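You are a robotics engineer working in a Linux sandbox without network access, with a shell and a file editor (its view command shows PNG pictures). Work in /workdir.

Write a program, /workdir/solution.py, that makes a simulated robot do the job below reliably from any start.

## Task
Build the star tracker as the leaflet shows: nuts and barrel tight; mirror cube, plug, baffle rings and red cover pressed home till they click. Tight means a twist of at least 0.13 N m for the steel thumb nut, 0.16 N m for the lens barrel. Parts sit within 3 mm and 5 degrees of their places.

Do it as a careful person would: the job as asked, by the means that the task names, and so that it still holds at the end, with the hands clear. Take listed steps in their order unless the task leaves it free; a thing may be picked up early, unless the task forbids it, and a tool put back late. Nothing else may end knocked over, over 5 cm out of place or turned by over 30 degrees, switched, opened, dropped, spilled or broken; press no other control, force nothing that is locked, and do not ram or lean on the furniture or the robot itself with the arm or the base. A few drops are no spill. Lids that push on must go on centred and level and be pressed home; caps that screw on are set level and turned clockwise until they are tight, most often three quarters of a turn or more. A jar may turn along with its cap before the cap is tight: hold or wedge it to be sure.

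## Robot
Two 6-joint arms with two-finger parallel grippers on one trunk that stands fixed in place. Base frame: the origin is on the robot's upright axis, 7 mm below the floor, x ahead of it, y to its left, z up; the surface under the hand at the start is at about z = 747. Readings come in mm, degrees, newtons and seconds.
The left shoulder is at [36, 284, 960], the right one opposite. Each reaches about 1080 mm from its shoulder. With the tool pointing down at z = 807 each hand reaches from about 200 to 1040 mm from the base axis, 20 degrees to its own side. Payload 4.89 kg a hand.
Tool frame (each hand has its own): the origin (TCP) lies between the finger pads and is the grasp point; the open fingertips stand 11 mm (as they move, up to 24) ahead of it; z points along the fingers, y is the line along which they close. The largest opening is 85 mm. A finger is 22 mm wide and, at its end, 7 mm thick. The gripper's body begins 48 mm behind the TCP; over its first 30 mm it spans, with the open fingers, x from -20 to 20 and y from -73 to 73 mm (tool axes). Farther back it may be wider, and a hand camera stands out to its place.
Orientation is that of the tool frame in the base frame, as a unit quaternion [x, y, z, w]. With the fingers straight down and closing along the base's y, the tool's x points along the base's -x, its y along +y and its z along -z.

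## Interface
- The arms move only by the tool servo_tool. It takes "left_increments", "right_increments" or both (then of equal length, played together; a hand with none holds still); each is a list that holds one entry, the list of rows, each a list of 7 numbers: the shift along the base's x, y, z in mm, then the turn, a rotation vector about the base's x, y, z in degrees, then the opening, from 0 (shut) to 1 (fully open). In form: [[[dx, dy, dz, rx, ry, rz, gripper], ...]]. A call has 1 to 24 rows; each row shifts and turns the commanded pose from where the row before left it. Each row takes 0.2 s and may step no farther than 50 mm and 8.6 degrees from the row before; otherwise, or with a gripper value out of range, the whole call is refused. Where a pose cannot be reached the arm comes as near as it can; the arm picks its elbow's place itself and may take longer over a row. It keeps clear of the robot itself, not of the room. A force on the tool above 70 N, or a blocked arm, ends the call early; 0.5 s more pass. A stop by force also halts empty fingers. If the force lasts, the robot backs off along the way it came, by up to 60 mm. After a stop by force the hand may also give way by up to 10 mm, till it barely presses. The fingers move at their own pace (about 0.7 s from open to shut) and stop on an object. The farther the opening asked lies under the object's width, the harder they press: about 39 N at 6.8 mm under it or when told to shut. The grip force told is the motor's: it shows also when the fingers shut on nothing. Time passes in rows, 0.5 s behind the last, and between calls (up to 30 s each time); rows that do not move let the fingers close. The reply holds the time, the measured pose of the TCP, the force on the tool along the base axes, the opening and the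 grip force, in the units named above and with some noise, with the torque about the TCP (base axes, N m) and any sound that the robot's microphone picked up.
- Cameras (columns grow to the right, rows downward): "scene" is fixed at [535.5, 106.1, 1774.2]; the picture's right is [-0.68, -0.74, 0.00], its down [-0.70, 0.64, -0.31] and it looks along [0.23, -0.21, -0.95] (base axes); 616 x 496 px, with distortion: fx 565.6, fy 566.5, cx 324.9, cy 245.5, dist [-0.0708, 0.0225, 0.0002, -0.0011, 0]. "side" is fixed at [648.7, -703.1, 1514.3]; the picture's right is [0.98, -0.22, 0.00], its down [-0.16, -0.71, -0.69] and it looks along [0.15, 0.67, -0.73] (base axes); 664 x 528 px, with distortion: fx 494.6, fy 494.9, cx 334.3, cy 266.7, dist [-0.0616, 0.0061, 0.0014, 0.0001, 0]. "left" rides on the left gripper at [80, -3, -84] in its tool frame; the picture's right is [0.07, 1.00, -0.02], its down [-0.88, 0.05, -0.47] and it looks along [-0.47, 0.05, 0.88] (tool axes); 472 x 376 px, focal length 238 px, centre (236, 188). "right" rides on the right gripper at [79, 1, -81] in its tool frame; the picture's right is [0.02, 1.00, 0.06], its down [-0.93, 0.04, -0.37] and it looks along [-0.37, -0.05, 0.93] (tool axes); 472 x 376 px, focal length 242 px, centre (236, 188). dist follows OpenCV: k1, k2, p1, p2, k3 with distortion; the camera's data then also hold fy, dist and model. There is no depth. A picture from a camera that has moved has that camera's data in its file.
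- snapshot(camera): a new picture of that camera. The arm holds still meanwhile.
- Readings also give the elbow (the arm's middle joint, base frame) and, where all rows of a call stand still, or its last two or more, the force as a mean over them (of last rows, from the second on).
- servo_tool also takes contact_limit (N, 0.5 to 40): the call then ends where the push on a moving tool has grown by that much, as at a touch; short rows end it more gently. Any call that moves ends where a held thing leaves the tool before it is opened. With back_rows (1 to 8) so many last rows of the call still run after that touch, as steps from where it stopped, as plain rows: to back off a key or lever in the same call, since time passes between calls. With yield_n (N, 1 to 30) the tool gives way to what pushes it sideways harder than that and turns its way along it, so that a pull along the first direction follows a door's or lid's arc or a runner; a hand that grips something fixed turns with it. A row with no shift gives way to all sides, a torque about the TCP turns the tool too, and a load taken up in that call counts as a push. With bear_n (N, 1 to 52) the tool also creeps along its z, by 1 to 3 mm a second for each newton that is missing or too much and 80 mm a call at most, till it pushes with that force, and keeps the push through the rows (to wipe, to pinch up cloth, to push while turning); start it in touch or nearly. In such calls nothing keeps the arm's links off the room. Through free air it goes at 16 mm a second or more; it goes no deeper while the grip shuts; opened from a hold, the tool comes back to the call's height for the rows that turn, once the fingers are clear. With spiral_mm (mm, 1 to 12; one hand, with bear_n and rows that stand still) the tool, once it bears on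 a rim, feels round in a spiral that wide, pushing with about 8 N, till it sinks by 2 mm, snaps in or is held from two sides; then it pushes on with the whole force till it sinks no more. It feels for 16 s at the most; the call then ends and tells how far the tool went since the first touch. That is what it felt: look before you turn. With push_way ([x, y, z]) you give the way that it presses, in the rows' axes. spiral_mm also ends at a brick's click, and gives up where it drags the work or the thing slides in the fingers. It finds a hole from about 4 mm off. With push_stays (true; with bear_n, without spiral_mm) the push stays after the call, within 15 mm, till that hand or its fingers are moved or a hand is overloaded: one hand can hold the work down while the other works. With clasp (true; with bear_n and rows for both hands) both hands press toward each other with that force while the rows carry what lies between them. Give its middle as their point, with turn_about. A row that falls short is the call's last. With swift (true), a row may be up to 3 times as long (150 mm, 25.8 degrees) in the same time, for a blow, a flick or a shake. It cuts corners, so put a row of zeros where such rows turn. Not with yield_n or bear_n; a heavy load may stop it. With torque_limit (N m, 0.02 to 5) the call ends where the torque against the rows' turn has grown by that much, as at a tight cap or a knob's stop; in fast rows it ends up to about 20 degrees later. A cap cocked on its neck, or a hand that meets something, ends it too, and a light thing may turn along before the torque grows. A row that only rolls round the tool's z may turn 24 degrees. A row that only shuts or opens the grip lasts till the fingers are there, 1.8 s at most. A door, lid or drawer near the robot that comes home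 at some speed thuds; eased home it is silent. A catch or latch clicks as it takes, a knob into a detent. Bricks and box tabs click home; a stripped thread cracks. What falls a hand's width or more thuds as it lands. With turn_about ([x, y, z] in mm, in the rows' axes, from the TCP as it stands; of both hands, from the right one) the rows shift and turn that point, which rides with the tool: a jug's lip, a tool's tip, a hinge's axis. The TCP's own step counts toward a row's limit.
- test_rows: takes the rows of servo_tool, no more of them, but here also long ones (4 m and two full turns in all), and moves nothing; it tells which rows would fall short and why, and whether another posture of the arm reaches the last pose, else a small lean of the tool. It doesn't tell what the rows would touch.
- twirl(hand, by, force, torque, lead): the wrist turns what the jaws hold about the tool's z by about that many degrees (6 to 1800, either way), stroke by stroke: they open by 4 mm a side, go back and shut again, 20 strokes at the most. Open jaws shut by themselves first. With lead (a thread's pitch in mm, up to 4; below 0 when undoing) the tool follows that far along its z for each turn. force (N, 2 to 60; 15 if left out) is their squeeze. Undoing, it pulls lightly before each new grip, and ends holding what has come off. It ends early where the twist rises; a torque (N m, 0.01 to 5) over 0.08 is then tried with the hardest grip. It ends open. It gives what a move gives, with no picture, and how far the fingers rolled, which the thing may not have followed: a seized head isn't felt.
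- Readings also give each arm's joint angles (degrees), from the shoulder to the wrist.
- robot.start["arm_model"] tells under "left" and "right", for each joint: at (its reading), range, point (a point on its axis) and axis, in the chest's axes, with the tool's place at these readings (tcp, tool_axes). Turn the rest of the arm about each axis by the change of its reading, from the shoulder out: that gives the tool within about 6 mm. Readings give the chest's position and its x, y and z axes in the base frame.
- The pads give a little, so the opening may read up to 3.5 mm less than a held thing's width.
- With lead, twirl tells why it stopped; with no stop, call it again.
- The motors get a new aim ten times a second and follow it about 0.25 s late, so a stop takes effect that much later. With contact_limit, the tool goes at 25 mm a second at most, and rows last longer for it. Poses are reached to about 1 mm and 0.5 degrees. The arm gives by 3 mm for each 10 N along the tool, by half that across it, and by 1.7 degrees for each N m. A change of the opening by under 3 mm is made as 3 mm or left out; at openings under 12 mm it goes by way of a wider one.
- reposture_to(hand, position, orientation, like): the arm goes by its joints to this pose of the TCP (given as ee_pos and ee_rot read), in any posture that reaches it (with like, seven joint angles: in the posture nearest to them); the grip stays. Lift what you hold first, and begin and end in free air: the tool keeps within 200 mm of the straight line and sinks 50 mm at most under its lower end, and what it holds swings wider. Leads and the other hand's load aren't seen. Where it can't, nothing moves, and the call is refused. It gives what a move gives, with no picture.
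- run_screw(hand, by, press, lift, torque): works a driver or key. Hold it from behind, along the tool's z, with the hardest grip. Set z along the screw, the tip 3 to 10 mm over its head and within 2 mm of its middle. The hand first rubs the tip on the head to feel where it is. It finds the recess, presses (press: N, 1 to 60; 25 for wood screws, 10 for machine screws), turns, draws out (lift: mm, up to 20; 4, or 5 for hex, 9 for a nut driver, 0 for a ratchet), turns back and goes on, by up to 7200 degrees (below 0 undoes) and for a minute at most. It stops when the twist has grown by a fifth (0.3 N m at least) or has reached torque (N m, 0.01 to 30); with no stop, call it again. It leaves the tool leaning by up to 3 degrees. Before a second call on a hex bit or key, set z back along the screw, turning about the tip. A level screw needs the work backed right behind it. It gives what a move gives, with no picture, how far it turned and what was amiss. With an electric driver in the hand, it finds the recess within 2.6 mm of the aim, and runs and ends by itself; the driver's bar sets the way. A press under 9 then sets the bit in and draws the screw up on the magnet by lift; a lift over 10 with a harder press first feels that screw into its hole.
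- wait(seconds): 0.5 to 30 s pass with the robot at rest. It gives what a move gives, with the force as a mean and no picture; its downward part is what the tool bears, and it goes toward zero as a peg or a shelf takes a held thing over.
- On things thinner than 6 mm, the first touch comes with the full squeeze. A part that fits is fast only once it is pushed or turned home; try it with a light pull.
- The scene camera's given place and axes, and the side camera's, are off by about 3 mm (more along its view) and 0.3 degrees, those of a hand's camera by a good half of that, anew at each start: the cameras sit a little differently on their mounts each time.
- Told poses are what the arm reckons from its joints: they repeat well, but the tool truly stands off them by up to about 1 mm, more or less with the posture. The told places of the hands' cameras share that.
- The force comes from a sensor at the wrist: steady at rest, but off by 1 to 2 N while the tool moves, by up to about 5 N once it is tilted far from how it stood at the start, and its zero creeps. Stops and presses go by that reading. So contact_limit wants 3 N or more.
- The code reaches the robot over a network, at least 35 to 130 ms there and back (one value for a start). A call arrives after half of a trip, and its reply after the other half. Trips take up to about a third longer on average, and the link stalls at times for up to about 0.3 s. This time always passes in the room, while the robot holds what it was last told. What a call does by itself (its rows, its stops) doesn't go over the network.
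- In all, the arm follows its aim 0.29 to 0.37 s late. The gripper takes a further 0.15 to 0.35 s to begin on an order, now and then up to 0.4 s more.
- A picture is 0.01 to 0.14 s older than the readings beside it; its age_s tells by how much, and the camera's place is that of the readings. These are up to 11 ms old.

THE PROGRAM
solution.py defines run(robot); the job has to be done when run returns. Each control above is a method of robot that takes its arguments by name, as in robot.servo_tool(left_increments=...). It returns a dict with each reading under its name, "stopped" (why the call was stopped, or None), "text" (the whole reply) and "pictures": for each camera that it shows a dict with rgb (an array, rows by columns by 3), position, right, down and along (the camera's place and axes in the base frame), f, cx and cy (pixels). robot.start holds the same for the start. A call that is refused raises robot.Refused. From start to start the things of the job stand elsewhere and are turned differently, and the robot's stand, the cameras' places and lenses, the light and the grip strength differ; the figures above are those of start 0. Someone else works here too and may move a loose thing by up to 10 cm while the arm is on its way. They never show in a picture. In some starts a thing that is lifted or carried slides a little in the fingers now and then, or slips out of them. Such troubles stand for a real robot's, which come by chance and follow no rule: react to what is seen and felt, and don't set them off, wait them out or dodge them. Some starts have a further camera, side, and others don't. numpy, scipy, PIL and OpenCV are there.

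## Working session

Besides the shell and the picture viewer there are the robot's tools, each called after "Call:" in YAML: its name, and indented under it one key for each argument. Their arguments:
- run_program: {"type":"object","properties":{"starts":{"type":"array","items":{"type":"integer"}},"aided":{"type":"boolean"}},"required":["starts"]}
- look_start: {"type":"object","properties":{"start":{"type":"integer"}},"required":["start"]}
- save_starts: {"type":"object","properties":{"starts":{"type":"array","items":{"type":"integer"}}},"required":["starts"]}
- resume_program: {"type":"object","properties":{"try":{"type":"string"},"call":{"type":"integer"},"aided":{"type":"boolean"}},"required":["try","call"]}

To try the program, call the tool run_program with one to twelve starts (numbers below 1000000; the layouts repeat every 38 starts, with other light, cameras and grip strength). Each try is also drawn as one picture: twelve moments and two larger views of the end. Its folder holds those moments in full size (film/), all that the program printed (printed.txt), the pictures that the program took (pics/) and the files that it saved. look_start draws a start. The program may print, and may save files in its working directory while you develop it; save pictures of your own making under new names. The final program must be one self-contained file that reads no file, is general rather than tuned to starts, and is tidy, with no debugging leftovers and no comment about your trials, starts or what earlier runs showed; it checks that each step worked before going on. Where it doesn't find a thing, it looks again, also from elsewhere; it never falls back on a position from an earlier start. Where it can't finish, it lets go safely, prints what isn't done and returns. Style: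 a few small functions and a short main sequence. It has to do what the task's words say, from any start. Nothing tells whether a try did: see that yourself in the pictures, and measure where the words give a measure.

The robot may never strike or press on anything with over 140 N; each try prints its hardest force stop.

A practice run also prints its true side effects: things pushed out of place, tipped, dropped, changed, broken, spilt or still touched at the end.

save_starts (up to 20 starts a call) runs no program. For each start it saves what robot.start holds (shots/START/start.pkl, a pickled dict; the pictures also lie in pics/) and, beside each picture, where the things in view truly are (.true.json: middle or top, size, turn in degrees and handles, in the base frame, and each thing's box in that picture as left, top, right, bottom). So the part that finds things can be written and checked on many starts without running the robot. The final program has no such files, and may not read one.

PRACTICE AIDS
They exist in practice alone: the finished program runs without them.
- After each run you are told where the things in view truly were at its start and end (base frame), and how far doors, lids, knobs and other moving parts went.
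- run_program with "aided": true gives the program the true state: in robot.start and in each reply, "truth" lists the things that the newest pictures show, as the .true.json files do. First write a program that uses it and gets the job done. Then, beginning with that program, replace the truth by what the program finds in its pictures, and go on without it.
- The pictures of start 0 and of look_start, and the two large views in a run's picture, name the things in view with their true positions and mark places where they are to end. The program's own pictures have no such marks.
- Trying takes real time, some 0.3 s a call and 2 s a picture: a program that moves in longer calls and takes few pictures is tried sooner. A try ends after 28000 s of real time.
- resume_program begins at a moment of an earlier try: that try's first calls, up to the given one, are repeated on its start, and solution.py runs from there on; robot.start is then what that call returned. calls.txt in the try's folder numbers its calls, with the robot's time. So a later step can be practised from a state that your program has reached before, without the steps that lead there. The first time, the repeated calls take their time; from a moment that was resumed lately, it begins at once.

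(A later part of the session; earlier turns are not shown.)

```bash
cd /workdir && cat src/a_motion.py src/b_models.py
```

```text
"""Builds the star tracker with two arms, guided by the hand cameras and by touch."""
from collections import namedtuple
from itertools import product

import cv2
import numpy as np
from scipy import ndimage
from scipy.optimize import linear_sum_assignment
from scipy.spatial.transform import Rotation as Rot

UP = np.array([0.0, 0.0, 1.0])
DOWN = Rot.from_quat([0, 1, 0, 0])
STILL = [0.0] * 6
FULL_OPENING = 85.0
ROUGH_TABLE, ROUGH_SCALE = 742.0, 0.96  # first guesses only; both are measured
SURE, LIKELY = 0.45, 0.32  # scores from which a close view counts as showing a part: at first, and when trying again
ATTEMPTS = 10
CRUISE = 105.0  # at this height over the table an empty hand clears any loose part
WRIST_ROOM = 95.0  # the wrist stays this far above the TCP, and so off the table
AROUND = np.array([[0, 0, 0], [4, 0, 0], [-4, 0, 0], [0, 4, 0], [0, -4, 0]], float)
WIDE_SPANS = (8, 6, 4, 3, 2, 1.5)  # how many pixels away an edge is looked for, round by round
ANY_ATTITUDE = dict(shift=(4, 4, 4), tilt=(12, 12, 12), spans=(8, *WIDE_SPANS))
CAMERA_PLAY = (1.7, 1.7, 2.5, 0.003, 0.003, 0.003)  # mm and radians by which a hand's camera may sit off
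SNUG, TIGHT = 0.1, 0.21  # twists in N m at which the quick and the slow strokes end
# Forces that are tried in turn until a part clicks: while gripping it, with the fingertips on it, and for the plug.
GRIP_PRESSES, TIP_PRESSES, PLUG_PRESSES = (18, 27, 36, 45), (27, 36, 45, 52), (8, 16, 25, 33, 40, 46, 52, 52)
GIVE = 0.45  # mm by which the commanded pose runs ahead of the tool for each newton of a press
CREEP = 0.08  # the share of that by which an arm that presses down creeps outward


class Trouble(Exception):
    """A step did not work."""


def wrap(angle, period=360.0):
    return (angle + period / 2) % period - period / 2


def turn(yaw):
    return Rot.from_euler("z", yaw, degrees=True)


def heading(yaw):
    return np.array([np.cos(np.radians(yaw)), np.sin(np.radians(yaw)), 0.0])


def unit(vector):
    return vector / (np.linalg.norm(vector) + 1e-9)


def slant(way):
    """The angle between a unit vector and the upright."""
    return float(np.degrees(np.arccos(np.clip(way[2], -1, 1))))


def swing(a, b):
    """The angle between two orientations."""
    return float(np.degrees((a * b.inv()).magnitude()))


def level_distance(a, b):
    return np.linalg.norm((a - b)[..., :2], axis=-1)


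def tool(yaw, pitch=0.0):
    """Fingers down and camera behind the heading `yaw`; pitch swings the fingers forward."""
    return turn(yaw) * Rot.from_euler("y", -pitch, degrees=True) * DOWN


def tip_lead(opening):
    """How far the fingertips stand ahead of the TCP."""
    return float(np.interp(opening, [0, 17, 34, 51, 68, 85], [23.8, 24.1, 23.0, 20.9, 16.7, 11.0]))


class Arm:
    """One arm, moved by absolute poses."""

    def __init__(self, robot, name):
        self.robot, self.name, self.reply = robot, name, robot.start
        model = robot.start["arm_model"][name]
        joints = np.array(model["point"] + [model["tcp"]])
        self.shoulder = joints[0] + robot.start["chest position"]
        across = np.array(model["axis"][1])
        self.side_step = (joints[5] - joints[0]) @ across
        self.wrist, self.hand = np.abs(np.array(model["axis"][5:]) @ (joints[7] - joints[5]))
        links = np.diff(joints[2:5], axis=0)
        self.length = np.linalg.norm(links - np.outer(links @ across, across), axis=1).sum()
        self.opening, self.strain, self.clicks = FULL_OPENING, np.zeros(3), 0

    pos = property(lambda self: np.array(self.reply[self.name + "_ee_pos"]))
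    rot = property(lambda self: Rot.from_quat(self.reply[self.name + "_ee_rot"]))
    force = property(lambda self: np.array(self.reply[self.name + "_ft_force"]))
    torque = property(lambda self: np.array(self.reply[self.name + "_ft_torque"]))
    outward = property(lambda self: heading(self.posture(self.pos, self.rot)[1]))
    yaw = property(lambda self: self.lean_and_yaw(self.pos, self.rot)[3])
    width = property(lambda self: self.reply[self.name + "_grip_width"])

    def posture(self, pos, rot):
        """The arm's spare reach (mm), its bearing and the wrist's roll (degrees) at a pose."""
        x, _, z = rot.as_matrix().T
        wrist = pos - self.hand * z - self.shoulder
        bearing = np.degrees(np.arctan2(wrist[1], wrist[0])
                             - np.arcsin(self.side_step / np.hypot(*wrist[:2])))
        ahead = np.cross(z, heading(bearing + 90))
        ahead /= np.linalg.norm(ahead)
        end = wrist - self.wrist * ahead
        roll = np.degrees(np.arctan2(np.cross(ahead, x) @ z, -ahead @ x))
        spare = self.length - np.hypot(end @ heading(bearing), end[2])
        return spare if (end + self.shoulder - pos)[2] > WRIST_ROOM else -np.inf, bearing, roll

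    def reaches(self, pos, rot, spare=8.0):
        room, _, roll = self.posture(np.asarray(pos, float), rot)
        return room >= spare and abs(roll) < 168

    def highest(self, spot, rot, least, most):
        """The highest place over a spot, between two heights, that the tool reaches."""
        places = (np.r_[spot[:2], z] for z in np.arange(most, least, -10))
        return next((pos for pos in places if self.reaches(pos, rot, 4)), np.r_[spot[:2], least])

    def lean_and_yaw(self, pos, rot):
        """Splits an orientation into a lean and a yaw within the wrist's range."""
        lean = Rot.align_vectors([rot.apply(UP)], [-UP])[0]
        yaw = (lean.inv() * rot * DOWN.inv()).as_rotvec(degrees=True)[2]
        bearing = self.posture(pos, rot)[1]
        return np.r_[lean.as_rotvec(degrees=True), bearing + wrap(yaw - bearing)]

    def poses_between(self, start, end, step, turn_step=8.0):
        """Evenly spaced poses that follow `start` and lead to `end`."""
        first, last = (np.r_[pos, self.lean_and_yaw(pos, rot)] for pos, rot in (start, end))
        change = last - first
        count = int(max(np.linalg.norm(change[:3]) / step, (np.linalg.norm(change[3:6]) + abs(change[6])) / turn_step))
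        return [(way[:3], Rot.from_rotvec(way[3:6], degrees=True) * tool(way[6]))
                for way in np.linspace(first, last, count + 2)[1:]]

    def rows_through(self, goals, step):
        poses = [(self.pos, self.rot)]
        for goal in goals:
            poses += self.poses_between(poses[-1], goal, step, 8.3)
        return [[*(pos - start), *(rot * before.inv()).as_rotvec(degrees=True)]
                for (start, before), (pos, rot) in zip(poses, poses[1:])]

    def play(self, rows, **options):
        """Plays rows at the present opening; gives the reason if they were stopped."""
        if np.any(rows) and self.strain.any():
            rows, self.strain = [[*-self.strain, 0, 0, 0]] + rows, np.zeros(3)
        rows = [[float(v) for v in row] + [min(1.0, self.opening / FULL_OPENING)] for row in rows]
        for i in range(0, len(rows), 24):
            try:
                self.reply = self.robot.servo_tool(**{self.name + "_increments": [rows[i:i + 24]]}, **options)
            except self.robot.Refused as refusal:
                raise Trouble(f"a move was refused: {refusal}") from None
            heard = str(self.reply.get("heard"))
            self.clicks += heard.count("snap") + heard.count("click") - heard.count("pop")  # a pop undoes a click
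            if self.reply["stopped"] or "out of reach" in self.reply["text"]:
                break
        return self.reply["stopped"]

    def follow(self, goals, step=40.0, **options):
        stopped = self.play(self.rows_through(goals, step), **options)
        if stopped:
            raise Trouble(f"the {self.name} arm was {stopped}")
        rest = goals[-1][0] - self.pos
        if np.linalg.norm(rest) > 15:
            self.strain = rest * (self.force @ unit(rest) < -10)
            raise Trouble(f"the {self.name} arm fell short")

    def move(self, pos, rot=None, step=40.0):
        self.follow([(pos, self.rot if rot is None else rot)], step)

    def touch(self, shift, limit=4.0, step=3.0):
        """Goes gently until the tool meets something; tells whether it did."""
        return bool(self.play(self.rows_through([(self.pos + shift, self.rot)], step), contact_limit=limit))

    def press(self, force, way=None, shift=np.zeros(3), **options):
        """Pushes with a force, straight down or along `way`, and keeps pushing until the next move."""
        way, self.strain = unit(-UP - CREEP * self.outward) if way is None else way, np.zeros(3)
        rows = [[*shift, 0, 0, 0]] + [STILL] * 5
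        relaxed = self.play(rows, bear_n=force, push_way=[float(v) for v in way], **options)
        self.strain = (0 if relaxed or options else GIVE * force) * way

    def relax(self):
        """Takes back what is left of a press."""
        strain, self.strain = self.strain, np.zeros(3)
        if strain.any():
            self.play([[*-strain, 0, 0, 0]])

    def roll(self, angle, rate, **options):
        """Turns the upright tool anticlockwise, at most `rate` degrees a row."""
        count = int(abs(angle) / rate) + 1
        return self.play([[0, 0, 0, 0, 0, angle / count]] * count, **options)

    def jaws(self, opening):
        self.opening = float(opening)
        self.play([STILL])


# ---------------------------------------------------------------- shapes of the parts

class Solid:
    """An upright cylinder (size: diameter) or box (size: two sides); with no height, an outline."""

    def __init__(self, size, low, high=None, at=(0, 0), colour=None, foot=False):
        self.round = np.isscalar(size)
        self.half = np.broadcast_to(size, 2) / 2
        self.low, self.high = low, low if high is None else high
        self.at, self.colour, self.foot, self.plan = np.array([*at, 0.0]), colour, foot, self
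        self.radius = np.hypot(*at) + self.half[0] if self.round else np.linalg.norm(np.abs(at) + self.half)
        sides = np.array([heading(a) for a in np.arange(0, 360, 15 if self.round else 90)])
        extent = self.half[0] * 0.99 if self.round else np.abs(sides[:, :2]) @ self.half
        self.faces = np.vstack([sides, UP, -UP])
        self.limits = np.r_[sides @ self.at + extent, self.high, -self.low] - 0.1

    def moved(self, x, y, z):
        size = 2 * self.half[0] if self.round else 2 * self.half
        return Solid(size, self.low + z, self.high + z, self.at[:2] + [x, y],
                     self.colour if self.colour == "gold" else None, self.foot)

    def rim(self, gap):
        """Points round the outline at height zero, and the outline's direction at each."""
        if self.round:
            a = np.linspace(0, 2 * np.pi, max(10, int(2 * np.pi * self.half[0] / gap)), endpoint=False)
            out = np.c_[np.cos(a), np.sin(a), 0 * a]
            return self.at + out * self.half[0], np.cross(UP, out)
        points, ways = [], []
        corners = self.corners()
        for a, b in zip(corners, np.roll(corners, -1, axis=0)):
            length = np.linalg.norm(b - a)
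            points += list(np.linspace(a, b, max(4, int(length / gap)))[1:-1])
            ways += [(b - a) / length] * (len(points) - len(ways))
        return np.array(points), np.array(ways)

    def skin(self):
        """Points round the foot and the top."""
        return np.vstack([self.rim(8)[0] + height * UP for height in (self.low, self.high)])

    def gap_to(self, points):
        """The level distance from the outline, below zero inside it."""
        off = np.abs(points - self.at)[..., :2]
        return np.linalg.norm(off, axis=-1) - self.half[0] if self.round else (off - self.half).max(axis=-1)

    def corners(self):
        return self.at + np.array([[1, 1, 0], [-1, 1, 0], [-1, -1, 0], [1, -1, 0]]) * [*self.half, 0]

    def edges(self, eye, gap):
        points, ways = self.rim(gap)
        found = [(points + self.high * UP, ways)] + self.foot * [(points + self.low * UP, ways)]
        posts = self.corners()
        if self.round:
            to_eye = (eye - self.at)[:2]
            spread = np.arccos(min(1.0, self.half[0] / np.hypot(*to_eye)))
            posts = [self.at + self.half[0] * heading(np.degrees(np.arctan2(*to_eye[::-1]) + side * spread))
                     for side in (-1, 1) if spread > 0.5]
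        levels = np.arange(self.high - gap, self.low + gap / 2, -gap)
        found += [(post + np.outer(levels, UP), np.tile(UP, (len(levels), 1))) for post in posts]
        return np.vstack([p for p, _ in found]), np.vstack([w for _, w in found])

    def hides(self, points, eye):
        if self.high == self.low:
            return np.zeros(len(points), bool)
        rate = (eye - points) @ self.faces.T + 1e-9
        reach = (self.limits - points @ self.faces.T) / rate
        return np.where(rate < 0, reach, 0).max(axis=1) < np.where(rate > 0, reach, 1).min(axis=1)


class Bulk(Solid):
    """A solid that takes up room but shows no edges."""

    def edges(self, eye, gap):
        return np.zeros((0, 3)), np.zeros((0, 3))


class Rim(Solid):
    """A thin wall round an open inside."""

    def gap_to(self, points):
        return np.abs(super().gap_to(points) + 2) - 2


class Lying(Solid):
    """A solid whose axis lies along x, `lift` above the ground."""

    def __init__(self, size, low, high, lift, colour=None):
        super().__init__(size, low, high, (lift, 0), foot=True)
        self.plan = Solid((high - low, 2 * self.half[1]), lift, at=((low + high) / 2, 0), colour=colour)

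    def moved(self, x, y, z):
        """The room that it takes up there, turned to lie along y."""
        lift, radius = self.at[0] + z, self.half[0]
        return Bulk(2 * self.plan.half[::-1], lift - radius, lift + radius, (x, y + self.plan.at[0]))

    def skin(self):
        return super().skin()[:, ::-1]

    def edges(self, eye, gap):
        return tuple(a[:, ::-1] for a in super().edges(eye[::-1], gap))

    def hides(self, points, eye):
        return super().hides(points[:, ::-1], eye[::-1])


class Shape:
    """A part at its nominal size; it looks the same after a turn of `period` (0: any turn)."""

    def __init__(self, period, *solids):
        self.period, self.solids = period, solids
        self.faces = [solid.plan for solid in solids if solid.plan.colour]
        self.radius = max(solid.plan.radius for solid in solids)
        self.tops = np.array([solid.skin()[:, 2].max() for solid in solids])
        self.skin = np.vstack([solid.skin() for solid in solids])

    def edges(self, eye, gap):
        found = [solid.edges(eye, gap) for solid in self.solids]
        points, ways = np.vstack([p for p, _ in found]), np.vstack([w for _, w in found])
        seen = ~self.hides(points, eye)
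        return points[seen], ways[seen]

    def hides(self, points, eye):
        return np.any([solid.hides(points, eye) for solid in self.solids], axis=0)


class Body:
    """A shape at a place."""

    def __init__(self, shape, pos, rot, scale=1.0):
        self.shape, self.pos, self.rot, self.scale = shape, np.array(pos, float), rot, scale

    yaw = property(lambda self: float(np.degrees(np.arctan2(*self.rot.apply([1, 0, 0])[1::-1]))))
    lean = property(lambda self: slant(self.rot.apply(UP)))
    upright = property(lambda self: self.lean < 0.01)
    skin = property(lambda self: self.at(self.shape.skin))
    middle = property(lambda self: self.at((self.shape.skin.min(axis=0) + self.shape.skin.max(axis=0)) / 2))

    def at(self, local):
        return self.pos + self.scale * self.rot.apply(local)

    def local(self, points):
        return self.rot.inv().apply(points - self.pos) / self.scale

    def hides(self, points, eye):
        return self.shape.hides(self.local(points), self.local(eye))

    def edges(self, view, gap):
        """Points along the edges that a view shows, and the edge's direction at each."""
        points, ways = self.shape.edges(self.local(view.eye), gap)
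        seen = view.sees(self.at(points))
        return self.at(points)[seen], self.rot.apply(ways)[seen]

    def gaps(self, points):
        """For each solid and point: how far the point lies beside it, and how far above it."""
        local = self.local(points)
        beside = np.array([solid.plan.gap_to(local) for solid in self.shape.solids])
        return self.scale * beside, self.scale * (local[:, 2] - self.shape.tops[:, None])

    def carried(self, pos, rot):
        """This body, given in a frame, as seen from where that frame has the pose."""
        return Body(self.shape, pos + rot.apply(self.pos), rot * self.rot, self.scale)

    def relative_to(self, pos, rot):
        return self.carried(-rot.inv().apply(pos), rot.inv())

    def flipped(self):
        """This body, turned end over end about the middle of its first solid."""
        pivot = self.at(self.shape.solids[0].skin().mean(axis=0))
        return Body(self.shape, 2 * pivot - self.pos, self.rot * DOWN, self.scale)

    def block(self):
        """An upright body that takes up at least the same room."""
        if self.lean < 5:
            return self
        size = 2 * level_distance(self.skin, self.middle).max()
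        return Body(Shape(0, Bulk(size, 0, (self.skin - self.middle)[:, 2].max())), self.middle, turn(0))


def gripper_shape(opening):
    """The fingers and their links in the tool's frame, a little oversize."""
    tip, solids = tip_lead(opening), [Solid((76, 80), -120, -58), Solid((42, 150), -120, -46)]
    for side in (-1, 1):
        solids += [Solid((25, 11), tip - 40, tip + 2, (0, side * (opening / 2 + 4))),
                   Solid((25, 16), tip - 40, tip - 12, (0, side * (opening / 2 + 8))),
                   Solid((42, 34), -60, tip - 36, (0, side * (opening / 2 + 13)))]
    return Shape(180, *solids)


def gripper_points(opening, closed_to=None):
    """Points on the underside of the fingers, links, body, wrist and camera, in the tool's frame."""
    half, tip = opening / 2, tip_lead(closed_to or opening)
    rings = [(11, (closed_to or opening) / 2 + 1, tip), (11, half + 2, tip), (11, half + 7, tip),
             (11, half + 10, tip - 7), (11, half + 12, tip - 14), (20, half + 28, tip - 36),
             (20, 64 + half / 5, -36), (38, 20, -58)]
    points = [(x * i, y * j, z) for x, y, z in rings for i in (-1, -0.5, 0, 0.5, 1) for j in (-1, 1)]
    points += [radius * heading(angle) - back * UP for angle in range(0, 360, 30)
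               for radius, back in ((52, 85), (52, 115), (54, 150), (60, 200), (66, 250))]
    return np.array(points + [(x, y, -66) for x in (60, 85, 110) for y in (-25, 0, 25)], float)


def spigot(diameter, height, bore):
    return Solid(diameter, 0, height, foot=True), Solid(bore, 0)


def cell_shape(colour):
    return Shape(0, Solid(36.1, 6.1, 16.1, colour=colour, foot=True), Solid(30.3, 16.1), *spigot(27, 6, 22))


def ring_shape(diameter):
    return Shape(0, Solid(diameter + 0.3, 7.8, 22.1, colour="steel", foot=True),
                 Solid(diameter - 6, 22.1, colour="any"), *spigot(diameter - 10.5, 7.7, diameter - 15))


def tray_shape(sides):
    return Shape(180, Rim(sides, TRAY_RIM))


# ---------------------------------------------------------------- the parts, in the leaflet's order

# The fingers close across `width`, their tips `tip` above the part's underside; the grip repeats every `period`.
Grip = namedtuple("Grip", "width tip period yaw x", defaults=(0, 0, 0))
# `seat` and `yaw` are in the housing's frame. A part enters its seat `entry` away from it,
# and stands `proud` of it until it is clicked in or screwed down to `twist`.
Part = namedtuple("Part", "name shape grips seat entry proud clicks twist yaw", defaults=(None, 0, 0, False, 0, 0))

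TRAY_FLOOR, TRAY_RIM = 4.3, 12.5
HOUSING = Part("housing", Shape(
    360, Solid((169.2, 99.3), 0, 7.9, colour="any"), Solid((95.5, 55.8), 8, 40.2, colour="gold"),
    Solid((32, 23.4), 8, 30, (-63.8, 0), "gold"), Solid((8, 8), 30, 37.7, (-68, 0)),
    Bulk(5, 40, 66, (-38, 0)), Bulk(5, 40, 66, (38, 0))),
    [Grip(56, 21, 180)])
BOARD = Part("detector board", Shape(
    180, Solid((44.3, 36.3), 0, 1.6, colour="dull green"), Solid((18.3, 18.3), 2, 14, colour="steel", foot=True),
    Solid((11.5, 11.5), 14.1, colour="any")),
    [Grip(18, 6.5, 90)], (0, 0, 35.2), 5)
MOUNT = Part("lens mount", Shape(
    180, Solid((96.2, 52.3), 0, 11.9, colour="gold"), Solid(35.8, 12, 20, colour="any"), Solid(29.2, 20),
    Solid(5.2, 11.9, at=(38, 0)), Solid(5.2, 11.9, at=(-38, 0))),
    [Grip(52, 2.5, 180), Grip(35.5, 13.5)], (0, 0, 40.2), 26)
NUT_SHAPE = Shape(0, Solid(17.2, 8.6, 19, colour="steel", foot=True), Solid(5, 19, colour="any"), *spigot(10, 8.6, 5))
NUTS = [Part(name + " thumb nut", NUT_SHAPE, [Grip(18, 11)], (x, 0, 52.2), 14, 6, twist=0.13)
        for name, x in (("far", -38), ("near", 38))]
PLUG = Part("plug", Shape(
    360, Lying(16.4, -13, 8, 8, "gold"), Lying((16, 16), 3.5, 8, 8), Lying(14, 8, 16.5, 8, "any"),
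    Lying(4.2, 16.5, 23, 8, "any")),
    [Grip(16, 2.5, 360, 0, -2), Grip(16, 2.5, 360, 180, -2), Grip(16, 2.5, 180, 0, 11), Grip(37, 2.5, 180, 90, 5)],
    (24.4, -44.5, 16), 8, clicks=True, yaw=90)
CUBE = Part("mirror cube", Shape(90, Solid((18.4, 18.4), 0.5, 18.1, colour="mirror", foot=True)),
            [Grip(18, 9.5, 90)], (-68, 0, 30), 8, 1.5, clicks=True)
CELLS = [Part(colour + " lens cell", cell_shape(colour), [Grip(36, 7.5)], (0, 0, 54.6 + 11 * i), 6)
         for i, colour in enumerate(("purple", "green", "blue", "red"))]
BARREL = Part("lens barrel", Shape(
    0, Solid(44.7, 0, 62.1, colour="black", foot=True), Solid(37.5, 62, colour="any"), Solid(40.5, 0)),
    [Grip(45, 42)], (0, 0, 52.6), 51, 4, twist=0.16)
KNURL = Solid(45.5, 36, 46)  # the band that tells the barrel's top from its foot
RINGS = [Part(size + " baffle ring", ring_shape(45 + 4 * i), [Grip(45 + 4 * i, 9.5)],
              (0, 0, 108.6 + 16 * i), 6, 1.5, clicks=True)
         for i, size in enumerate(("smallest", "small", "large", "largest"))]
COVER = Part("red cover", Shape(0, Solid(57, 6.3, 15, colour="red", foot=True), *spigot(50.5, 6.3, 46.5)),
             [Grip(57, 7.5)], (0, 0, 172.8), 6, 1.5, clicks=True)

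STEPS = [BOARD, MOUNT, *NUTS, PLUG, CUBE, *CELLS, BARREL, *RINGS, COVER]
STACKED = [*CELLS, *RINGS, COVER]  # each of these has a spigot that may catch on the rim below
# Parts that may be taken for each other from afar; those easiest to recognise come first.
FAMILIES = [[MOUNT], [COVER], RINGS, [BOARD, *CELLS], [BARREL], [PLUG, *NUTS, CUBE]]
```

```bash
cd /workdir && cat src/c_vision.py
```

```text
# ---------------------------------------------------------------- seeing

def white_balance(picture):
    """The gains that turn a picture's palest surfaces grey."""
    colours = np.asarray(picture["rgb"], float).reshape(-1, 3)
    colours = colours[colours.max(axis=1) < 253]
    paleness = colours.min(axis=1)
    white = np.median(colours[paleness >= np.percentile(paleness, 85)], axis=0)
    return white.mean() / white


def take_picture(robot, camera):
    picture = robot.snapshot(camera=camera)["pictures"][camera]
    return {**picture, "rgb": picture["rgb"] * white_balance(robot.start["pictures"][camera])}


class View:
    """A picture, its camera, and the bodies that stand in its way."""

    def __init__(self, picture, trim=None, screens=()):
        self.picture, self.screens = picture, list(screens)
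        self.trim = np.zeros(6) if trim is None else trim
        self.told_axes = np.array([picture[k] for k in ("right", "down", "along")], float)
        self.image = cv2.GaussianBlur(np.asarray(picture["rgb"], np.float32), (0, 0), 0.6)
        self.edge_field = edge_field(self.image)

    axes = property(lambda self: Rot.from_rotvec(-self.trim[3:]).as_matrix() @ self.told_axes)
    eye = property(lambda self: self.picture["position"] + self.trim[:3] @ self.told_axes)

    def project(self, points):
        cam = self.picture
        q = (points - self.eye) @ self.axes.T
        x, y = (q[..., i] / np.maximum(q[..., 2], 1.0) for i in (0, 1))
        if cam.get("dist") is not None:
            k1, k2, p1, p2, k3 = cam["dist"]
            r = np.minimum(x * x + y * y, 1.5)
            gain = 1 + r * (k1 + r * (k2 + r * k3))
            x, y = (x * gain + 2 * p1 * x * y + p2 * (r + 2 * x * x),
                    y * gain + 2 * p2 * x * y + p1 * (r + 2 * y * y))
        return np.stack([cam["f"] * x + cam["cx"], cam.get("fy", cam["f"]) * y + cam["cy"]], axis=-1) - 0.5

    def sample(self, pixels, image=None):
        pixels = pixels.astype(np.float32)
        return cv2.remap(self.image if image is None else image, pixels[..., 0], pixels[..., 1],
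                         cv2.INTER_CUBIC, borderMode=cv2.BORDER_REPLICATE)

    def frames(self, pixels, margin=4):
        return np.all((pixels > margin) & (pixels < np.array(self.image.shape[1::-1]) - margin), axis=-1)

    def sees(self, points):
        seen = self.frames(self.project(points))
        for body in self.screens:
            seen &= ~body.hides(points, self.eye)
        return seen


def match_edges(body, view, span):
    """For the body's visible edge points: place, pixels moved per mm, miss in pixels, contrast."""
    points, ways = body.edges(view, 1.5)
    if not len(points):
        return points, points, np.zeros(0), np.zeros(0)
    pixels = view.project(points)
    slope = np.stack([view.project(points + 0.1 * e) - pixels for e in np.eye(3)], axis=-1) / 0.1
    along = np.einsum("nij,nj->ni", slope, ways)
    along /= np.linalg.norm(along, axis=1, keepdims=True) + 1e-9
    normal = along[:, ::-1] * [1, -1]
    steps = np.arange(-span - 1.0, span + 1.01, 0.5)
    line = pixels[:, None] + steps[:, None] * normal[:, None]
    colours = np.mean([view.sample(line + k * along[:, None]) for k in (-1.2, 0, 1.2)], axis=0)
    contrast = np.linalg.norm(colours[:, 2:] - colours[:, :-2], axis=-1)
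    before, here, after = contrast[:, :-2], contrast[:, 1:-1], contrast[:, 2:]
    merit = np.where((here >= before) & (here >= after), here, 0) * np.exp(-(steps[2:-2] / span) ** 2)
    best = np.arange(len(points)), merit.argmax(axis=1)
    shift = 0.25 * (after - before)[best] / np.maximum((2 * here - before - after)[best], 1e-6)
    miss = steps[2:-2][best[1]] + np.clip(shift, -0.25, 0.25)
    return points, np.einsum("ni,nij->nj", normal, slope), miss, np.where(merit[best] > 0, here[best], 0)


def edge_weight(miss, contrast, span):
    return contrast ** 2 / (contrast ** 2 + 12.0 ** 2) / (1 + (miss / (0.25 * span)) ** 2)


def fit(body, views, shift=(3, 3, 0), tilt=(0, 0, 5), axes=np.eye(3), scale=0.0, trim=(0,) * 6,
        spans=(4, 3, 2, 2, 1.5, 1.5)):
    """Moves the body onto its edges in the views; gives the share of its edges that are there.

    shift (mm) and tilt (degrees) along the rows of `axes`, scale, and the camera's trim
    (in the same axes as the trim itself) say how uncertain each value is.
    """
    doubt = np.r_[shift, np.radians(tilt), scale, trim]
    total = np.zeros(13)
    for span in spans:
        rows, misses, contrasts = [], [], []
        for view in views:
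            points, pull, miss, contrast = match_edges(body, view, span)
            arm = points - body.pos
            rows.append(np.c_[pull @ axes.T, np.cross(arm, pull) @ axes.T, (arm * pull).sum(axis=1) / body.scale,
                              -pull @ view.axes.T, -np.cross(points - view.eye, pull) @ view.axes.T])
            misses.append(miss)
            contrasts.append(contrast)
        rows, miss, contrast = np.vstack(rows) * doubt, np.concatenate(misses), np.concatenate(contrasts)
        if len(miss) < 8:
            return 0.0
        weighted = rows.T * edge_weight(miss, contrast, span)
        step = np.linalg.solve(weighted @ rows + np.eye(13), weighted @ miss - total)
        total += step
        step *= doubt
        body.pos = body.pos + step[:3] @ axes
        body.rot = Rot.from_rotvec(step[3:6] @ axes) * body.rot
        body.scale += step[6]
        views[0].trim += step[7:]
    return float(np.mean((np.abs(miss) < 0.8) & (contrast > 6)))


def alignment(body, views):
    """How well the edges in the views run along the body's own; mere texture gives about zero."""
    marks = [0.0]
    for view in views:
        points, ways = body.edges(view, 1.5)
        if len(points):
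            pixels = view.project(points)
            angles = 2 * np.arctan2(*(view.project(points + ways) - pixels).T)
            cos, sin = (view.sample(pixels[None], field)[0] for field in view.edge_field)
            marks += list(cos * np.cos(angles) + sin * np.sin(angles))
    return max(0.0, np.mean(marks))


def best_offer(offers):
    return max(offers, key=lambda offer: offer[0], default=(0.0, None))


def best_fit(body, view, offsets=AROUND, **options):
    """Fits from several first guesses, as edges that run side by side can mislead: (support, body)."""
    guesses = [Body(body.shape, body.at(offset), body.rot, body.scale) for offset in offsets]
    return best_offer((fit(guess, [view], **options), guess) for guess in guesses)


# Each colour's hue and spread in degrees, and the saturation from which it counts.
HUES = {"red": (0, 25, 0.45), "gold": (44, 22, 0.25), "green": (138, 40, 0.25), "dull green": (138, 40, 0.12),
        "blue": (221, 20, 0.55), "purple": (268, 24, 0.35)}


def ramp(value, low, high):
    return np.clip((value - low) / (high - low), 0, 1)


def likeness(image, colour):
    """For each pixel, how well it passes for the colour (0 to 1)."""
    hue, saturation, value = cv2.split(cv2.cvtColor(np.clip(image, 1, 255) / 255, cv2.COLOR_RGB2HSV))
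    saturation *= value / (value + 0.03)
    if colour in HUES:
        middle, spread, vivid = HUES[colour]
        return np.exp(-(wrap(hue - middle) / spread) ** 4) * ramp(saturation, 0.6 * vivid, 1.2 * vivid)
    shade = {"steel": ramp(value, 0.2, 0.6), "black": ramp(value, 0.6, 0.15)}.get(colour, 1.0)
    return ramp(saturation, 0.5, 0.25) * shade


def edge_field(image):
    """Edge directions, as cosine and sine of the doubled angle; they fade where contrast is low."""
    dx, dy = (cv2.Sobel(image, cv2.CV_32F, *order, scale=1 / 8) for order in ((0, 1), (1, 0)))
    xx, yy, xy = (dx * dx).sum(axis=2), (dy * dy).sum(axis=2), (dx * dy).sum(axis=2)
    return (yy - xx) / (xx + yy + 30), -2 * xy / (xx + yy + 30)


def level_grid(centre, half, cell, z):
    steps = np.arange(-int(half / cell), int(half / cell) + 1) * cell
    return np.stack(np.meshgrid(centre[0] + steps, centre[1] + steps, [z], indexing="ij"), axis=-1)[:, :, 0]


def correlate(field, kernel):
    return cv2.filter2D(field.astype(np.float32), -1, kernel.astype(np.float32), borderType=cv2.BORDER_CONSTANT)


def peaks(field, apart, count):
    found = np.argwhere((field == ndimage.maximum_filter(field, int(apart))) & (field > 0.03))
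    return [tuple(p) for p in found[np.argsort(-field[tuple(found.T)])[:count]]]


def face_kernels(face, covers, pose, cell):
    """Templates of a top face seen from above: two for its outline, one for its colour."""
    grid = level_grid((0, 0), pose.scale * face.radius + 6, cell, 0)
    points, ways = face.rim(cell / 2)
    spots = tuple((np.round(pose.at(points)[:, :2] / cell).astype(int) + len(grid) // 2).T)
    x, y, _ = pose.rot.apply(ways).T
    kernels = np.zeros((3, *grid.shape[:2]))
    np.add.at(kernels[0], spots, (x * x - y * y) / len(x))
    np.add.at(kernels[1], spots, 2 * x * y / len(x))
    local = pose.local(grid.reshape(-1, 3)).reshape(grid.shape)
    gap = face.gap_to(local)
    inside = np.all([gap < 0] + [other.gap_to(local) > 0 for other in covers], axis=0)
    around = (gap > 2) & (gap < 6)
    kernels[2] = inside / max(1, inside.sum()) - (face.colour != "mirror") * 0.6 * around / around.sum()
    return kernels


def score_maps(shape, view, grid, scale, cell, blend=False):
    """Yields each yaw with the shape's score all over the grid; blended, one score for all yaws."""
    faces, layers = shape.faces, []
    for face in faces:
        pixels = view.project(grid + scale * face.high * UP)
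        image = view.sample(pixels)
        layers.append(np.array([*edge_field(image), likeness(image, face.colour)]) * view.frames(pixels, 1))
    yaws = np.arange(0, shape.period or 1, max(4.0, np.degrees(1.5 * cell / shape.radius)))
    templates = [[face_kernels(face, faces[i + 1:], Body(shape, np.zeros(3), turn(yaw), scale), cell)
                  for i, face in enumerate(faces)] for yaw in yaws[::1 + blend]]
    if blend:
        templates = [[np.mean(kernels, axis=0) for kernels in zip(*templates)]]
    for yaw, template in zip(yaws, templates):
        terms = []
        for face, layer, kernels in zip(faces, layers, template):
            terms.append(correlate(layer[0], kernels[0]) + correlate(layer[1], kernels[1]) + 0.2 * blend)
            if face.colour != "any":
                terms.append(correlate(layer[2], kernels[2]))
        yield yaw, np.prod(np.clip(terms, 0.02, 1), axis=0) ** (1 / len(terms))


def search(shape, view, centres, slack, floor, scale, cell, count=1):
    """The likeliest places, within `slack` of the centres, of a shape standing on `floor`: (score, body)."""
    half = shape.radius + slack + 6
    grid = np.vstack([level_grid(centre, half, cell, floor) for centre in centres])
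    best, best_yaw = 0, 0
    for yaw, score in score_maps(shape, view, grid, scale, cell):
        best, best_yaw = np.maximum(best, score), np.where(score > best, yaw, best_yaw)
    best = best * np.tile(np.abs(level_grid((0, 0), half, cell, 0)).max(axis=-1) <= slack, (len(centres), 1))
    return [(float(best[p]), Body(shape, grid[p], turn(best_yaw[p]), scale)) for p in peaks(best, 24 / cell, count)]


def attitudes(shape):
    """The ways in which a shape may come to lie: any for a round one, else leaning by up to 40 degrees."""
    leans = [Rot.from_rotvec(np.arccos(z) * heading(137.5 * i)) for i, z in enumerate(np.linspace(1, -1, 140))
             if z > 0.75 or not shape.period]
    return [lean * turn(yaw) for lean in leans for yaw in np.arange(0, shape.period or 1, min(20, 600 / shape.radius))]


def edge_bins(view):
    """For each pixel and each of eight directions, how clearly an edge nearby runs that way."""
    cos, sin = view.edge_field
    bins = np.dstack([np.maximum(0, cos * np.cos(a) + sin * np.sin(a)) ** 2 for a in np.arange(8) * np.pi / 4])
    bins = cv2.GaussianBlur(cv2.dilate(bins, np.ones((5, 5))), (0, 0), 1.5)
    return bins - 0.5 * bins.mean(axis=-1, keepdims=True)


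def wall_points(body):
    """A few points inside the wall of a body's first solid, which show its colour from any side."""
    foot, top = np.split(body.at(body.shape.solids[0].skin()), 2)
    return 0.45 * (foot + top)[::len(top) // 6] + 0.1 * body.middle


def colour_match(body, views):
    wall = wall_points(body)
    colours = np.hstack([view.sample(view.project(wall)[None])[:, view.sees(wall)] for view in views])
    return likeness(colours, body.shape.solids[0].colour).mean() if colours.size else 0.0


def rough_scores(body, shifts, view, bins, colours):
    """How well the body's edges and colour suit a view after each of the shifts."""
    def cells(points):
        pixels = view.project(points + shifts[:, None]).round().astype(int)
        return tuple(np.clip(pixels[..., 1 - i], 0, colours.shape[i] - 1) for i in (0, 1))

    points, ways = body.shape.edges(body.local(view.eye), 3)
    chosen = np.linspace(0, len(points) - 1, 32).astype(int)
    points, ways = body.at(points[chosen]), body.rot.apply(ways[chosen])
    across, down = (view.project(points + ways) - view.project(points)).T
    edges = bins[(*cells(points), (np.arctan2(across, down) * 8 / np.pi).round().astype(int) % 8)].mean(axis=1)
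    colour = colours[cells(wall_points(body))].mean(axis=1)
    return edges * (0.3 + colour) * view.frames(view.project(body.middle + shifts))


def search_tumbled(shape, views, spots, scale, count):
    """The likeliest poses of a shape that lies in any attitude, its lowest point level with one of the spots."""
    fields = [(view, edge_bins(view), likeness(view.image, shape.solids[0].plan.colour)) for view in views]
    centre, bodies = spots.mean(axis=0), [Body(shape, np.zeros(3), rot, scale) for rot in attitudes(shape)]
    for body in bodies:
        body.pos = centre - np.r_[body.middle[:2], body.skin[:, 2].min()]
    scores = np.array([sum(rough_scores(body, spots - centre, *field) for field in fields) for body in bodies])
    for _ in range(count):
        i, j = np.unravel_index(scores.argmax(), scores.shape)
        yield bodies[i].carried(spots[j] - centre, turn(0))
        close = np.linalg.norm(spots - spots[j], axis=1) < 16
        scores[:, close] *= 0.96
        scores[i, close] = 0


def knurl_strength(barrel, views):
    """How much the brightness ripples where a barrel in this pose has its knurl."""
    ripples = [0.0]
    for view, height in product(views, np.linspace(KNURL.low, KNURL.high, 3)):
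        ring = barrel.at(KNURL.rim(0.7)[0] + height * UP)
        shade = view.sample(view.project(ring)[None])[0].mean(axis=-1)
        ripples += list(np.abs(np.diff(shade, 2))[(view.sees(ring) & ~barrel.hides(ring, view.eye))[1:-1]])
    return np.mean(ripples)


def large_patches(mask, share):
    """The patches of a mask that have at least this share of the largest one's area."""
    labels, _ = ndimage.label(mask)
    areas = np.bincount(labels.ravel())
    areas[0] = 0
    return (areas >= max(1, share * areas.max()))[labels]


def hull_of(mask):
    filled = np.zeros(mask.shape, np.uint8)
    if mask.any():
        cv2.fillConvexPoly(filled, cv2.convexHull(np.argwhere(mask)[:, ::-1]), 1)
    return filled > 0


class TableMap:
    """The table from above, as a camera shows it from afar."""
    CELL = 1.8

    def __init__(self, view, height):
        self.view, self.grid = view, level_grid((840, 0), 900, self.CELL, height)[260:-260]
        pixels = view.project(self.grid)
        image = np.clip(view.sample(pixels), 0, 255) * view.frames(pixels, 1)[..., None]
        red, green, blue = cv2.split(np.log(cv2.GaussianBlur(image, (0, 0), 1.0) + 1))
        tint = np.dstack([red - green, 1.6 * (blue - green)])
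        mat = np.median(tint[(red < green - 0.1) & (blue < green + 0.08)], axis=0)
        alike = (np.linalg.norm(tint - mat, axis=-1) < 0.45 * np.linalg.norm(mat)) & (tint[..., 1] < mat[1] + 0.3)
        self.bare = large_patches(ndimage.binary_opening(alike, iterations=2), 0.05)
        self.top = hull_of(self.bare)
        pale = self.top & ~self.bare & (np.abs(blue - red) < 0.5) & (red > np.median(green[self.bare]) - 0.2)
        pale = ndimage.binary_fill_holes(ndimage.binary_closing(pale, iterations=3))
        self.leaflet = hull_of(large_patches(ndimage.binary_opening(pale, iterations=8), 1.0))
        self.to_edge, self.to_leaflet = self.distance_to(~self.top), self.distance_to(self.leaflet)

    def distance_to(self, mask):
        return cv2.distanceTransform((~mask).astype(np.uint8), cv2.DIST_L2, 5).clip(0, mask.size) * self.CELL

    def read(self, field, points):
        index = np.round((np.asarray(points)[..., :2] - self.grid[0, 0, :2]) / self.CELL).astype(int)
        return field[tuple(np.moveaxis(np.clip(index, 0, np.array(field.shape) - 1), -1, 0))]

    def trays(self, housing):
        beside = housing.gaps(self.grid.reshape(-1, 3))[0].min(axis=0).reshape(self.bare.shape)
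        covered = self.top & ~self.bare & ~self.leaflet & (beside > 10)
        labels, count = ndimage.label(ndimage.binary_opening(ndimage.binary_fill_holes(covered), iterations=10))
        boxes = [cv2.minAreaRect(self.grid[labels == i + 1][:, :2].astype(np.float32)) for i in range(count)]
        return [Body(tray_shape(np.array(sides) - 1), [*middle, housing.pos[2]], turn(yaw))
                for middle, sides, yaw in boxes if min(sides) > 140]

    def find(self, shape, floor, scale):
        """The likeliest places of a shape on the table: (score, body)."""
        grid = self.grid * [1, 1, 0] + floor * UP
        _, rough = next(score_maps(shape, self.view, grid, scale, self.CELL, blend=True))
        rough *= (self.distance_to(self.top) < 15) & ~self.leaflet
        spots = [grid[peak] for peak in peaks(rough, 24 / self.CELL, 12 if shape.radius > 40 else 36)]
        slack, cell = 6 + shape.radius / 6, 1.2 + shape.radius / 80
        return search(shape, self.view, spots, slack, floor, scale, cell, len(spots)) if spots else []
```

```bash
cd /workdir && cat src/d_bench.py
```

```text
# ---------------------------------------------------------------- the hands and the bench

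class Hand(Arm):
    """An arm with its camera and what it holds."""

    def __init__(self, robot, name):
        super().__init__(robot, name)
        self.rest = np.array([450, np.sign(self.shoulder[1]) * 550, 1000.0])
        self.trim = np.zeros(6)
        self.part = self.load = self.squeezed = None

    held = property(lambda self: self.load.carried(self.pos, self.rot))
    grip_pitch = property(lambda self: slant(self.load.rot.apply(-UP)))
    slide = property(lambda self: self.load.pos[2] - tip_lead(self.width) - self.part.grips[0].tip * self.load.scale)
    resting = property(lambda self: np.linalg.norm(self.pos - self.rest) < 30)

    def view(self):
        fingers = Body(gripper_shape(self.width), self.pos, self.rot)
        return View(take_picture(self.robot, self.name), self.trim, [fingers])

    def points(self):
        """The undersides of the gripper and its load, in the tool's frame."""
        if self.part is None:
            return np.vstack([gripper_points(self.width), gripper_points(self.opening)])
        return np.vstack([gripper_points(self.width), self.load.skin])

    def pose_for(self, pos, rot):
        """The tool's pose that gives the load this pose."""
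        rot = rot * self.load.rot.inv()
        return pos - rot.apply(self.load.pos), rot

    def has_load(self):
        return self.part is not None and abs(self.width - self.squeezed) < 3


def overlap(a, b):
    """Whether two bodies claim the same room."""
    return max(-one.gaps(other.at(other.shape.solids[0].plan.rim(4)[0] * share))[0].min()
               for one, other in ((a, b), (b, a)) for share in (0.3, 1)) > 5


def spread_out(offers, apart):
    """The places of the offers, best first, but for those too near to a better one."""
    places = []
    for _, body in sorted(offers, key=lambda offer: -offer[0]):
        if all(level_distance(body.pos, place) > apart for place in places):
            places.append(body.pos)
    return places


def lookalikes(part):
    return next((parts for parts in (NUTS, CELLS, RINGS) if part in parts), [part])


class Bench:
    """What is known of the table and of the things on it."""

    def __init__(self, robot):
        self.robot, self.hands = robot, [Hand(robot, "left"), Hand(robot, "right")]
        self.table, self.scale, self.scene_trim = ROUGH_TABLE, ROUGH_SCALE, np.zeros(6)
        self.map, self.trays, self.bodies, self.surveyed = None, [], {}, False
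        self.to_do, self.clues, self.snags = list(STEPS), {}, []
        self.seated, self.fitter, self.pass_mark = None, None, SURE

    housing = property(lambda self: self.bodies[HOUSING.name])
    clicked = property(lambda self: sum(hand.clicks for hand in self.hands) > 0)

    def floor(self, pos):
        inside = any(Solid.gap_to(tray.shape.solids[0], tray.local(pos)) < 0 for tray in self.trays)
        return self.table + TRAY_FLOOR * inside

    def obstacles(self, near, but=None):
        return self.trays + [body.block() for name, body in self.bodies.items()
                             if name != but and level_distance(body.pos, near) < body.shape.radius + 170]

    def clearance(self, points, but=None):
        """The least distance from the points to anything on the table."""
        lean = 0.5 * np.maximum(0, points[:, 2] - self.table)
        gaps = [np.maximum(beside, 3 * above).min()
                for beside, above in (body.gaps(points) for body in self.obstacles(points[0], but))]
        return min(gaps + [(self.map.read(self.map.to_leaflet, points) + lean).min() - 5])

    def headroom(self, points):
        """How far the points may sink before they are level with something near them."""
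        heights = [above[beside < 16] for beside, above in (body.gaps(points) for body in self.obstacles(points[0]))]
        return np.concatenate(heights + [points[:, 2] - self.table - TRAY_FLOOR]).min()

    def travel(self, hand, pos, rot, **options):
        """Moves a hand to a pose over whatever stands on the way; a load is carried low."""
        way = [(hand.pos, hand.rot)] + hand.poses_between((hand.pos, hand.rot), (pos, rot), 30)
        points, margin = hand.points(), 25 if hand.part is None else 12
        need = ndimage.maximum_filter1d([p[2] + margin - self.headroom(p + r.apply(points)) for p, r in way], 3)
        need = np.minimum(np.maximum.accumulate(need), np.maximum.accumulate(need[::-1])[::-1])
        need = np.maximum(need, min(hand.pos[2], pos[2]))
        cruise = self.table + CRUISE * (hand.part is None and len(way) > 3)
        slope = 20.0 * np.arange(len(way))
        wish = np.maximum(cruise, np.maximum(hand.pos[2] - slope, pos[2] - slope[::-1]))
        way = [(hand.highest(p, r, least, most), r) for (p, r), least, most in zip(way, need, wish)]
        hand.follow(way[:1] + way + way[-1:] + [(pos, rot)], **options)

    def park(self, but=None):
        for hand in self.hands:
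            if hand is not but and not hand.resting:
                self.travel(hand, hand.rest, tool(0))

    def photograph(self, camera="scene"):
        self.park()
        trim = self.scene_trim if camera == "scene" else None
        return TableMap(View(take_picture(self.robot, camera), trim), self.table + 8)

    def overviews(self):
        """Maps of the table by one camera after the other: the fixed ones, then the hands' from high up."""
        yield from (self.photograph(camera) for camera in ("scene", "side") if camera in self.robot.start["pictures"])
        for hand in self.hands:
            self.park(but=hand)
            hand.opening = FULL_OPENING
            self.travel(hand, np.array([600, 0.6 * hand.shoulder[1], self.table + 300]), tool(0))
            yield TableMap(hand.view(), self.table + 8)

    def look_round(self, hand, spot, heights):
        """Views of a spot from four sides, from as near to those heights over it as the hand gets."""
        self.park(but=hand)
        hand.opening, views = FULL_OPENING, []
        bearing = hand.posture(spot, DOWN)[1]
        for side, height in zip((120, 40, -40, -120), heights):
            pos, rot = spot + height * UP, tool(bearing + side)
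            for _ in range(60):
                pos[2] += max(0, 25 - self.headroom(pos + rot.apply(hand.points())))
                pos -= 10 * heading(bearing) * (not hand.reaches(pos, rot))
            self.travel(hand, pos, rot)
            views.append(hand.view())
        return views

    def is_possible(self, body):
        """Whether a loose part could be there: within reach, and not a picture on the leaflet."""
        return (self.map.read(self.map.to_leaflet, body.middle) > 0
                and any(level_distance(body.pos, hand.shoulder) < 1150 for hand in self.hands))

    def sightings(self, table_map, part):
        """What looks like a part on a map, a tray being the likelier place: (score, body)."""
        offers = table_map.find(part.shape, self.table + TRAY_FLOOR, self.scale)
        for _, body in offers:
            body.pos[2] = self.floor(body.pos)
        return [(score * (1 if body.pos[2] > self.table else 0.6), body) for score, body in offers
                if self.is_possible(body)]

    def is_free(self, body):
        return not any(overlap(body, other) for other in self.bodies.values())

    def survey(self, table_map):
        """Shares out the free sightings on a map among the loose parts whose place is not known."""
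        for family in FAMILIES:
            parts = [part for part in family if part in self.to_do and part.name not in self.bodies]
            offers = [[offer for offer in self.sightings(table_map, part) if self.is_free(offer[1])] for part in parts]
            places = spread_out(sum(offers, []), 15)
            table = [[best_offer(offer for offer in row if level_distance(offer[1].pos, place) < 7.5)
                      for place in places] for row in offers]
            scores = np.reshape([score for row in table for score, _ in row], (len(parts), len(places)))
            for i, j in zip(*linear_sum_assignment(np.log(scores + 0.1), maximize=True)):
                if scores[i, j]:
                    self.bodies[parts[i].name] = table[i][j][1]
        self.surveyed = True

    def survey_anew(self, known):
        """Finds all loose parts again but for the known ones, as any of them may have been moved."""
        table_map = self.photograph()
        self.bodies = {HOUSING.name: self.housing, **known}
        self.survey(table_map)

    def spot(self, shape, view, near, slack):
        """Looks for a shape in a close view: (score, body)."""
        offers = search(shape, view, [near], slack, near[2], self.scale, 0.6 + shape.radius / 100, 2)
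        fits = [(score, *best_fit(body, view)) for score, body in offers]
        return best_offer((np.sqrt(score * support), body) for score, support, body in fits)

    def inspect(self, view, part):
        """Measures a part and what lies round it from close by."""
        near = self.bodies[part.name].pos
        for tray in self.trays:
            if level_distance(tray.pos, near) < 250:
                fit(tray, [view], (4, 4, 0), (0, 0, 1), spans=(10, 7, 4, 3))
        for name, body in list(self.bodies.items()):
            if name not in (part.name, HOUSING.name) and level_distance(body.pos, near) < body.shape.radius + 55:
                score, found = self.spot(body.shape, view, body.pos, 10)
                if score > SURE:
                    self.bodies[name] = found
        score, found, best = best_offer((*self.spot(other.shape, view, near, 15), other)
                                        for other in lookalikes(part) if other in self.to_do)
        if score < self.pass_mark:
            self.lose(part, near)
            raise Trouble(f"the {part.name} is not where it seemed to be")
        if best.shape is not part.shape:
            self.lose(part, self.bodies.get(best.name, found).pos)
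            self.bodies[best.name] = found
            raise Trouble(f"the {best.name} was taken for the {part.name}")
        self.bodies[part.name] = found

    def lose(self, part, near):
        """Forgets where a part lies, but for a place to look for it."""
        self.bodies.pop(part.name, None)
        self.clues[part.shape] = near

    def resting_spots(self, part, near):
        """Where the underside of a part may have come to rest: on the ground, on another thing or in its seat."""
        ground = level_grid(near, 112, 4, self.table).reshape(-1, 3)
        spots = np.vstack([ground + height * UP for height in np.arange(2, 180, 6)])
        borne, free = spots[:, 2] < self.table + 3, True
        for body in self.obstacles(near):
            beside, above = body.gaps(spots)
            borne |= ((beside < 0.7 * part.shape.radius) & (np.abs(above + 4.5) < 7.5)).any(axis=0)
            free &= ((beside > 0) | (above > -12)).all(axis=0)
        return np.vstack([spots[borne & free], self.housing.at(part.seat)])

    def credit(self, part, body, views):
        """Fits a guess at a part's pose to the views; gives how far it can be believed: (score, body)."""
        score = fit(body, views, **ANY_ATTITUDE) * ramp(alignment(body, views), 0, 0.5)
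        lowest = min(body.skin, key=lambda point: point[2])
        score -= 0.04 * max(0, self.floor(lowest) - lowest[2] - 1.5)
        score -= 0.07 * sum(level_distance(pos, body.middle) < 20 for pos, _ in self.snags)
        score -= 0.2 * any(np.linalg.norm(body.middle - self.bodies[other.name].middle) < 7
                           for other in lookalikes(part) if other.name in self.bodies)
        if part in CELLS:
            score *= ramp(colour_match(body, views), 0.05, 0.3)
        built = [self.housing.at(other.seat) for other in lookalikes(part) if other not in self.to_do]
        return score * self.is_possible(body) * all(np.linalg.norm(body.pos - seat) > 5 for seat in built), body

    def examine(self, part, near):
        """Looks from four sides for a part that may lie in any attitude: (score, body)."""
        near = np.r_[near[:2], self.table]
        hand = min(self.hands, key=lambda hand: level_distance(hand.shoulder, near) + 80 * hand.resting)
        views = self.look_round(hand, near, [95] * 4)
        shape, spots = part.shape, self.resting_spots(part, near)
        guesses = list(search_tumbled(shape, views, spots, self.scale, 80 if shape.radius < 30 else 40))
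        guesses += [body for view in views[1:3] for _, body in
                    search(shape, view, [near], 112, self.table + 2, self.scale, 0.8 + shape.radius / 80, 3)]
        score, body = best_offer(self.credit(part, guess, views) for guess in guesses)
        if part is BARREL:
            body = max(body, body.flipped(), key=lambda barrel: knurl_strength(barrel, views))
        elif not shape.period:
            score, body = best_offer([(score, body), self.credit(part, body.flipped(), views)])
        floor = self.floor(body.pos)
        if body.lean < 5 and abs(body.pos[2] - floor) < 2.5:
            body = Body(shape, np.r_[body.pos[:2], floor], turn(body.yaw), self.scale)
        return score, body

    def places_to_look(self, part):
        """Where a part was last, where the overviews show something like it, and the trays."""
        if part.shape in self.clues:
            yield self.clues[part.shape]
        for table_map in self.overviews():
            offers = self.sightings(table_map, part)
            yield from spread_out([(score * (1 + self.is_free(body)), body) for score, body in offers], 80)[:2]
        yield from (tray.pos for tray in self.trays)

    def find(self, part):
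        """Looks for a lost part until it is seen clearly, or else wherever it might be."""
        score, body, examined = 0.0, None, []
        for near in self.places_to_look(part):
            if all(level_distance(near, place) > 25 for place in examined[1:]):
                score, body = best_offer([(score, body), self.examine(part, near)])
                examined.append(near)
            if score > 0.6:
                break
        if score < 0.52:
            raise Trouble(f"the {part.name} cannot be seen")
        self.survey_anew({part.name: body})
```

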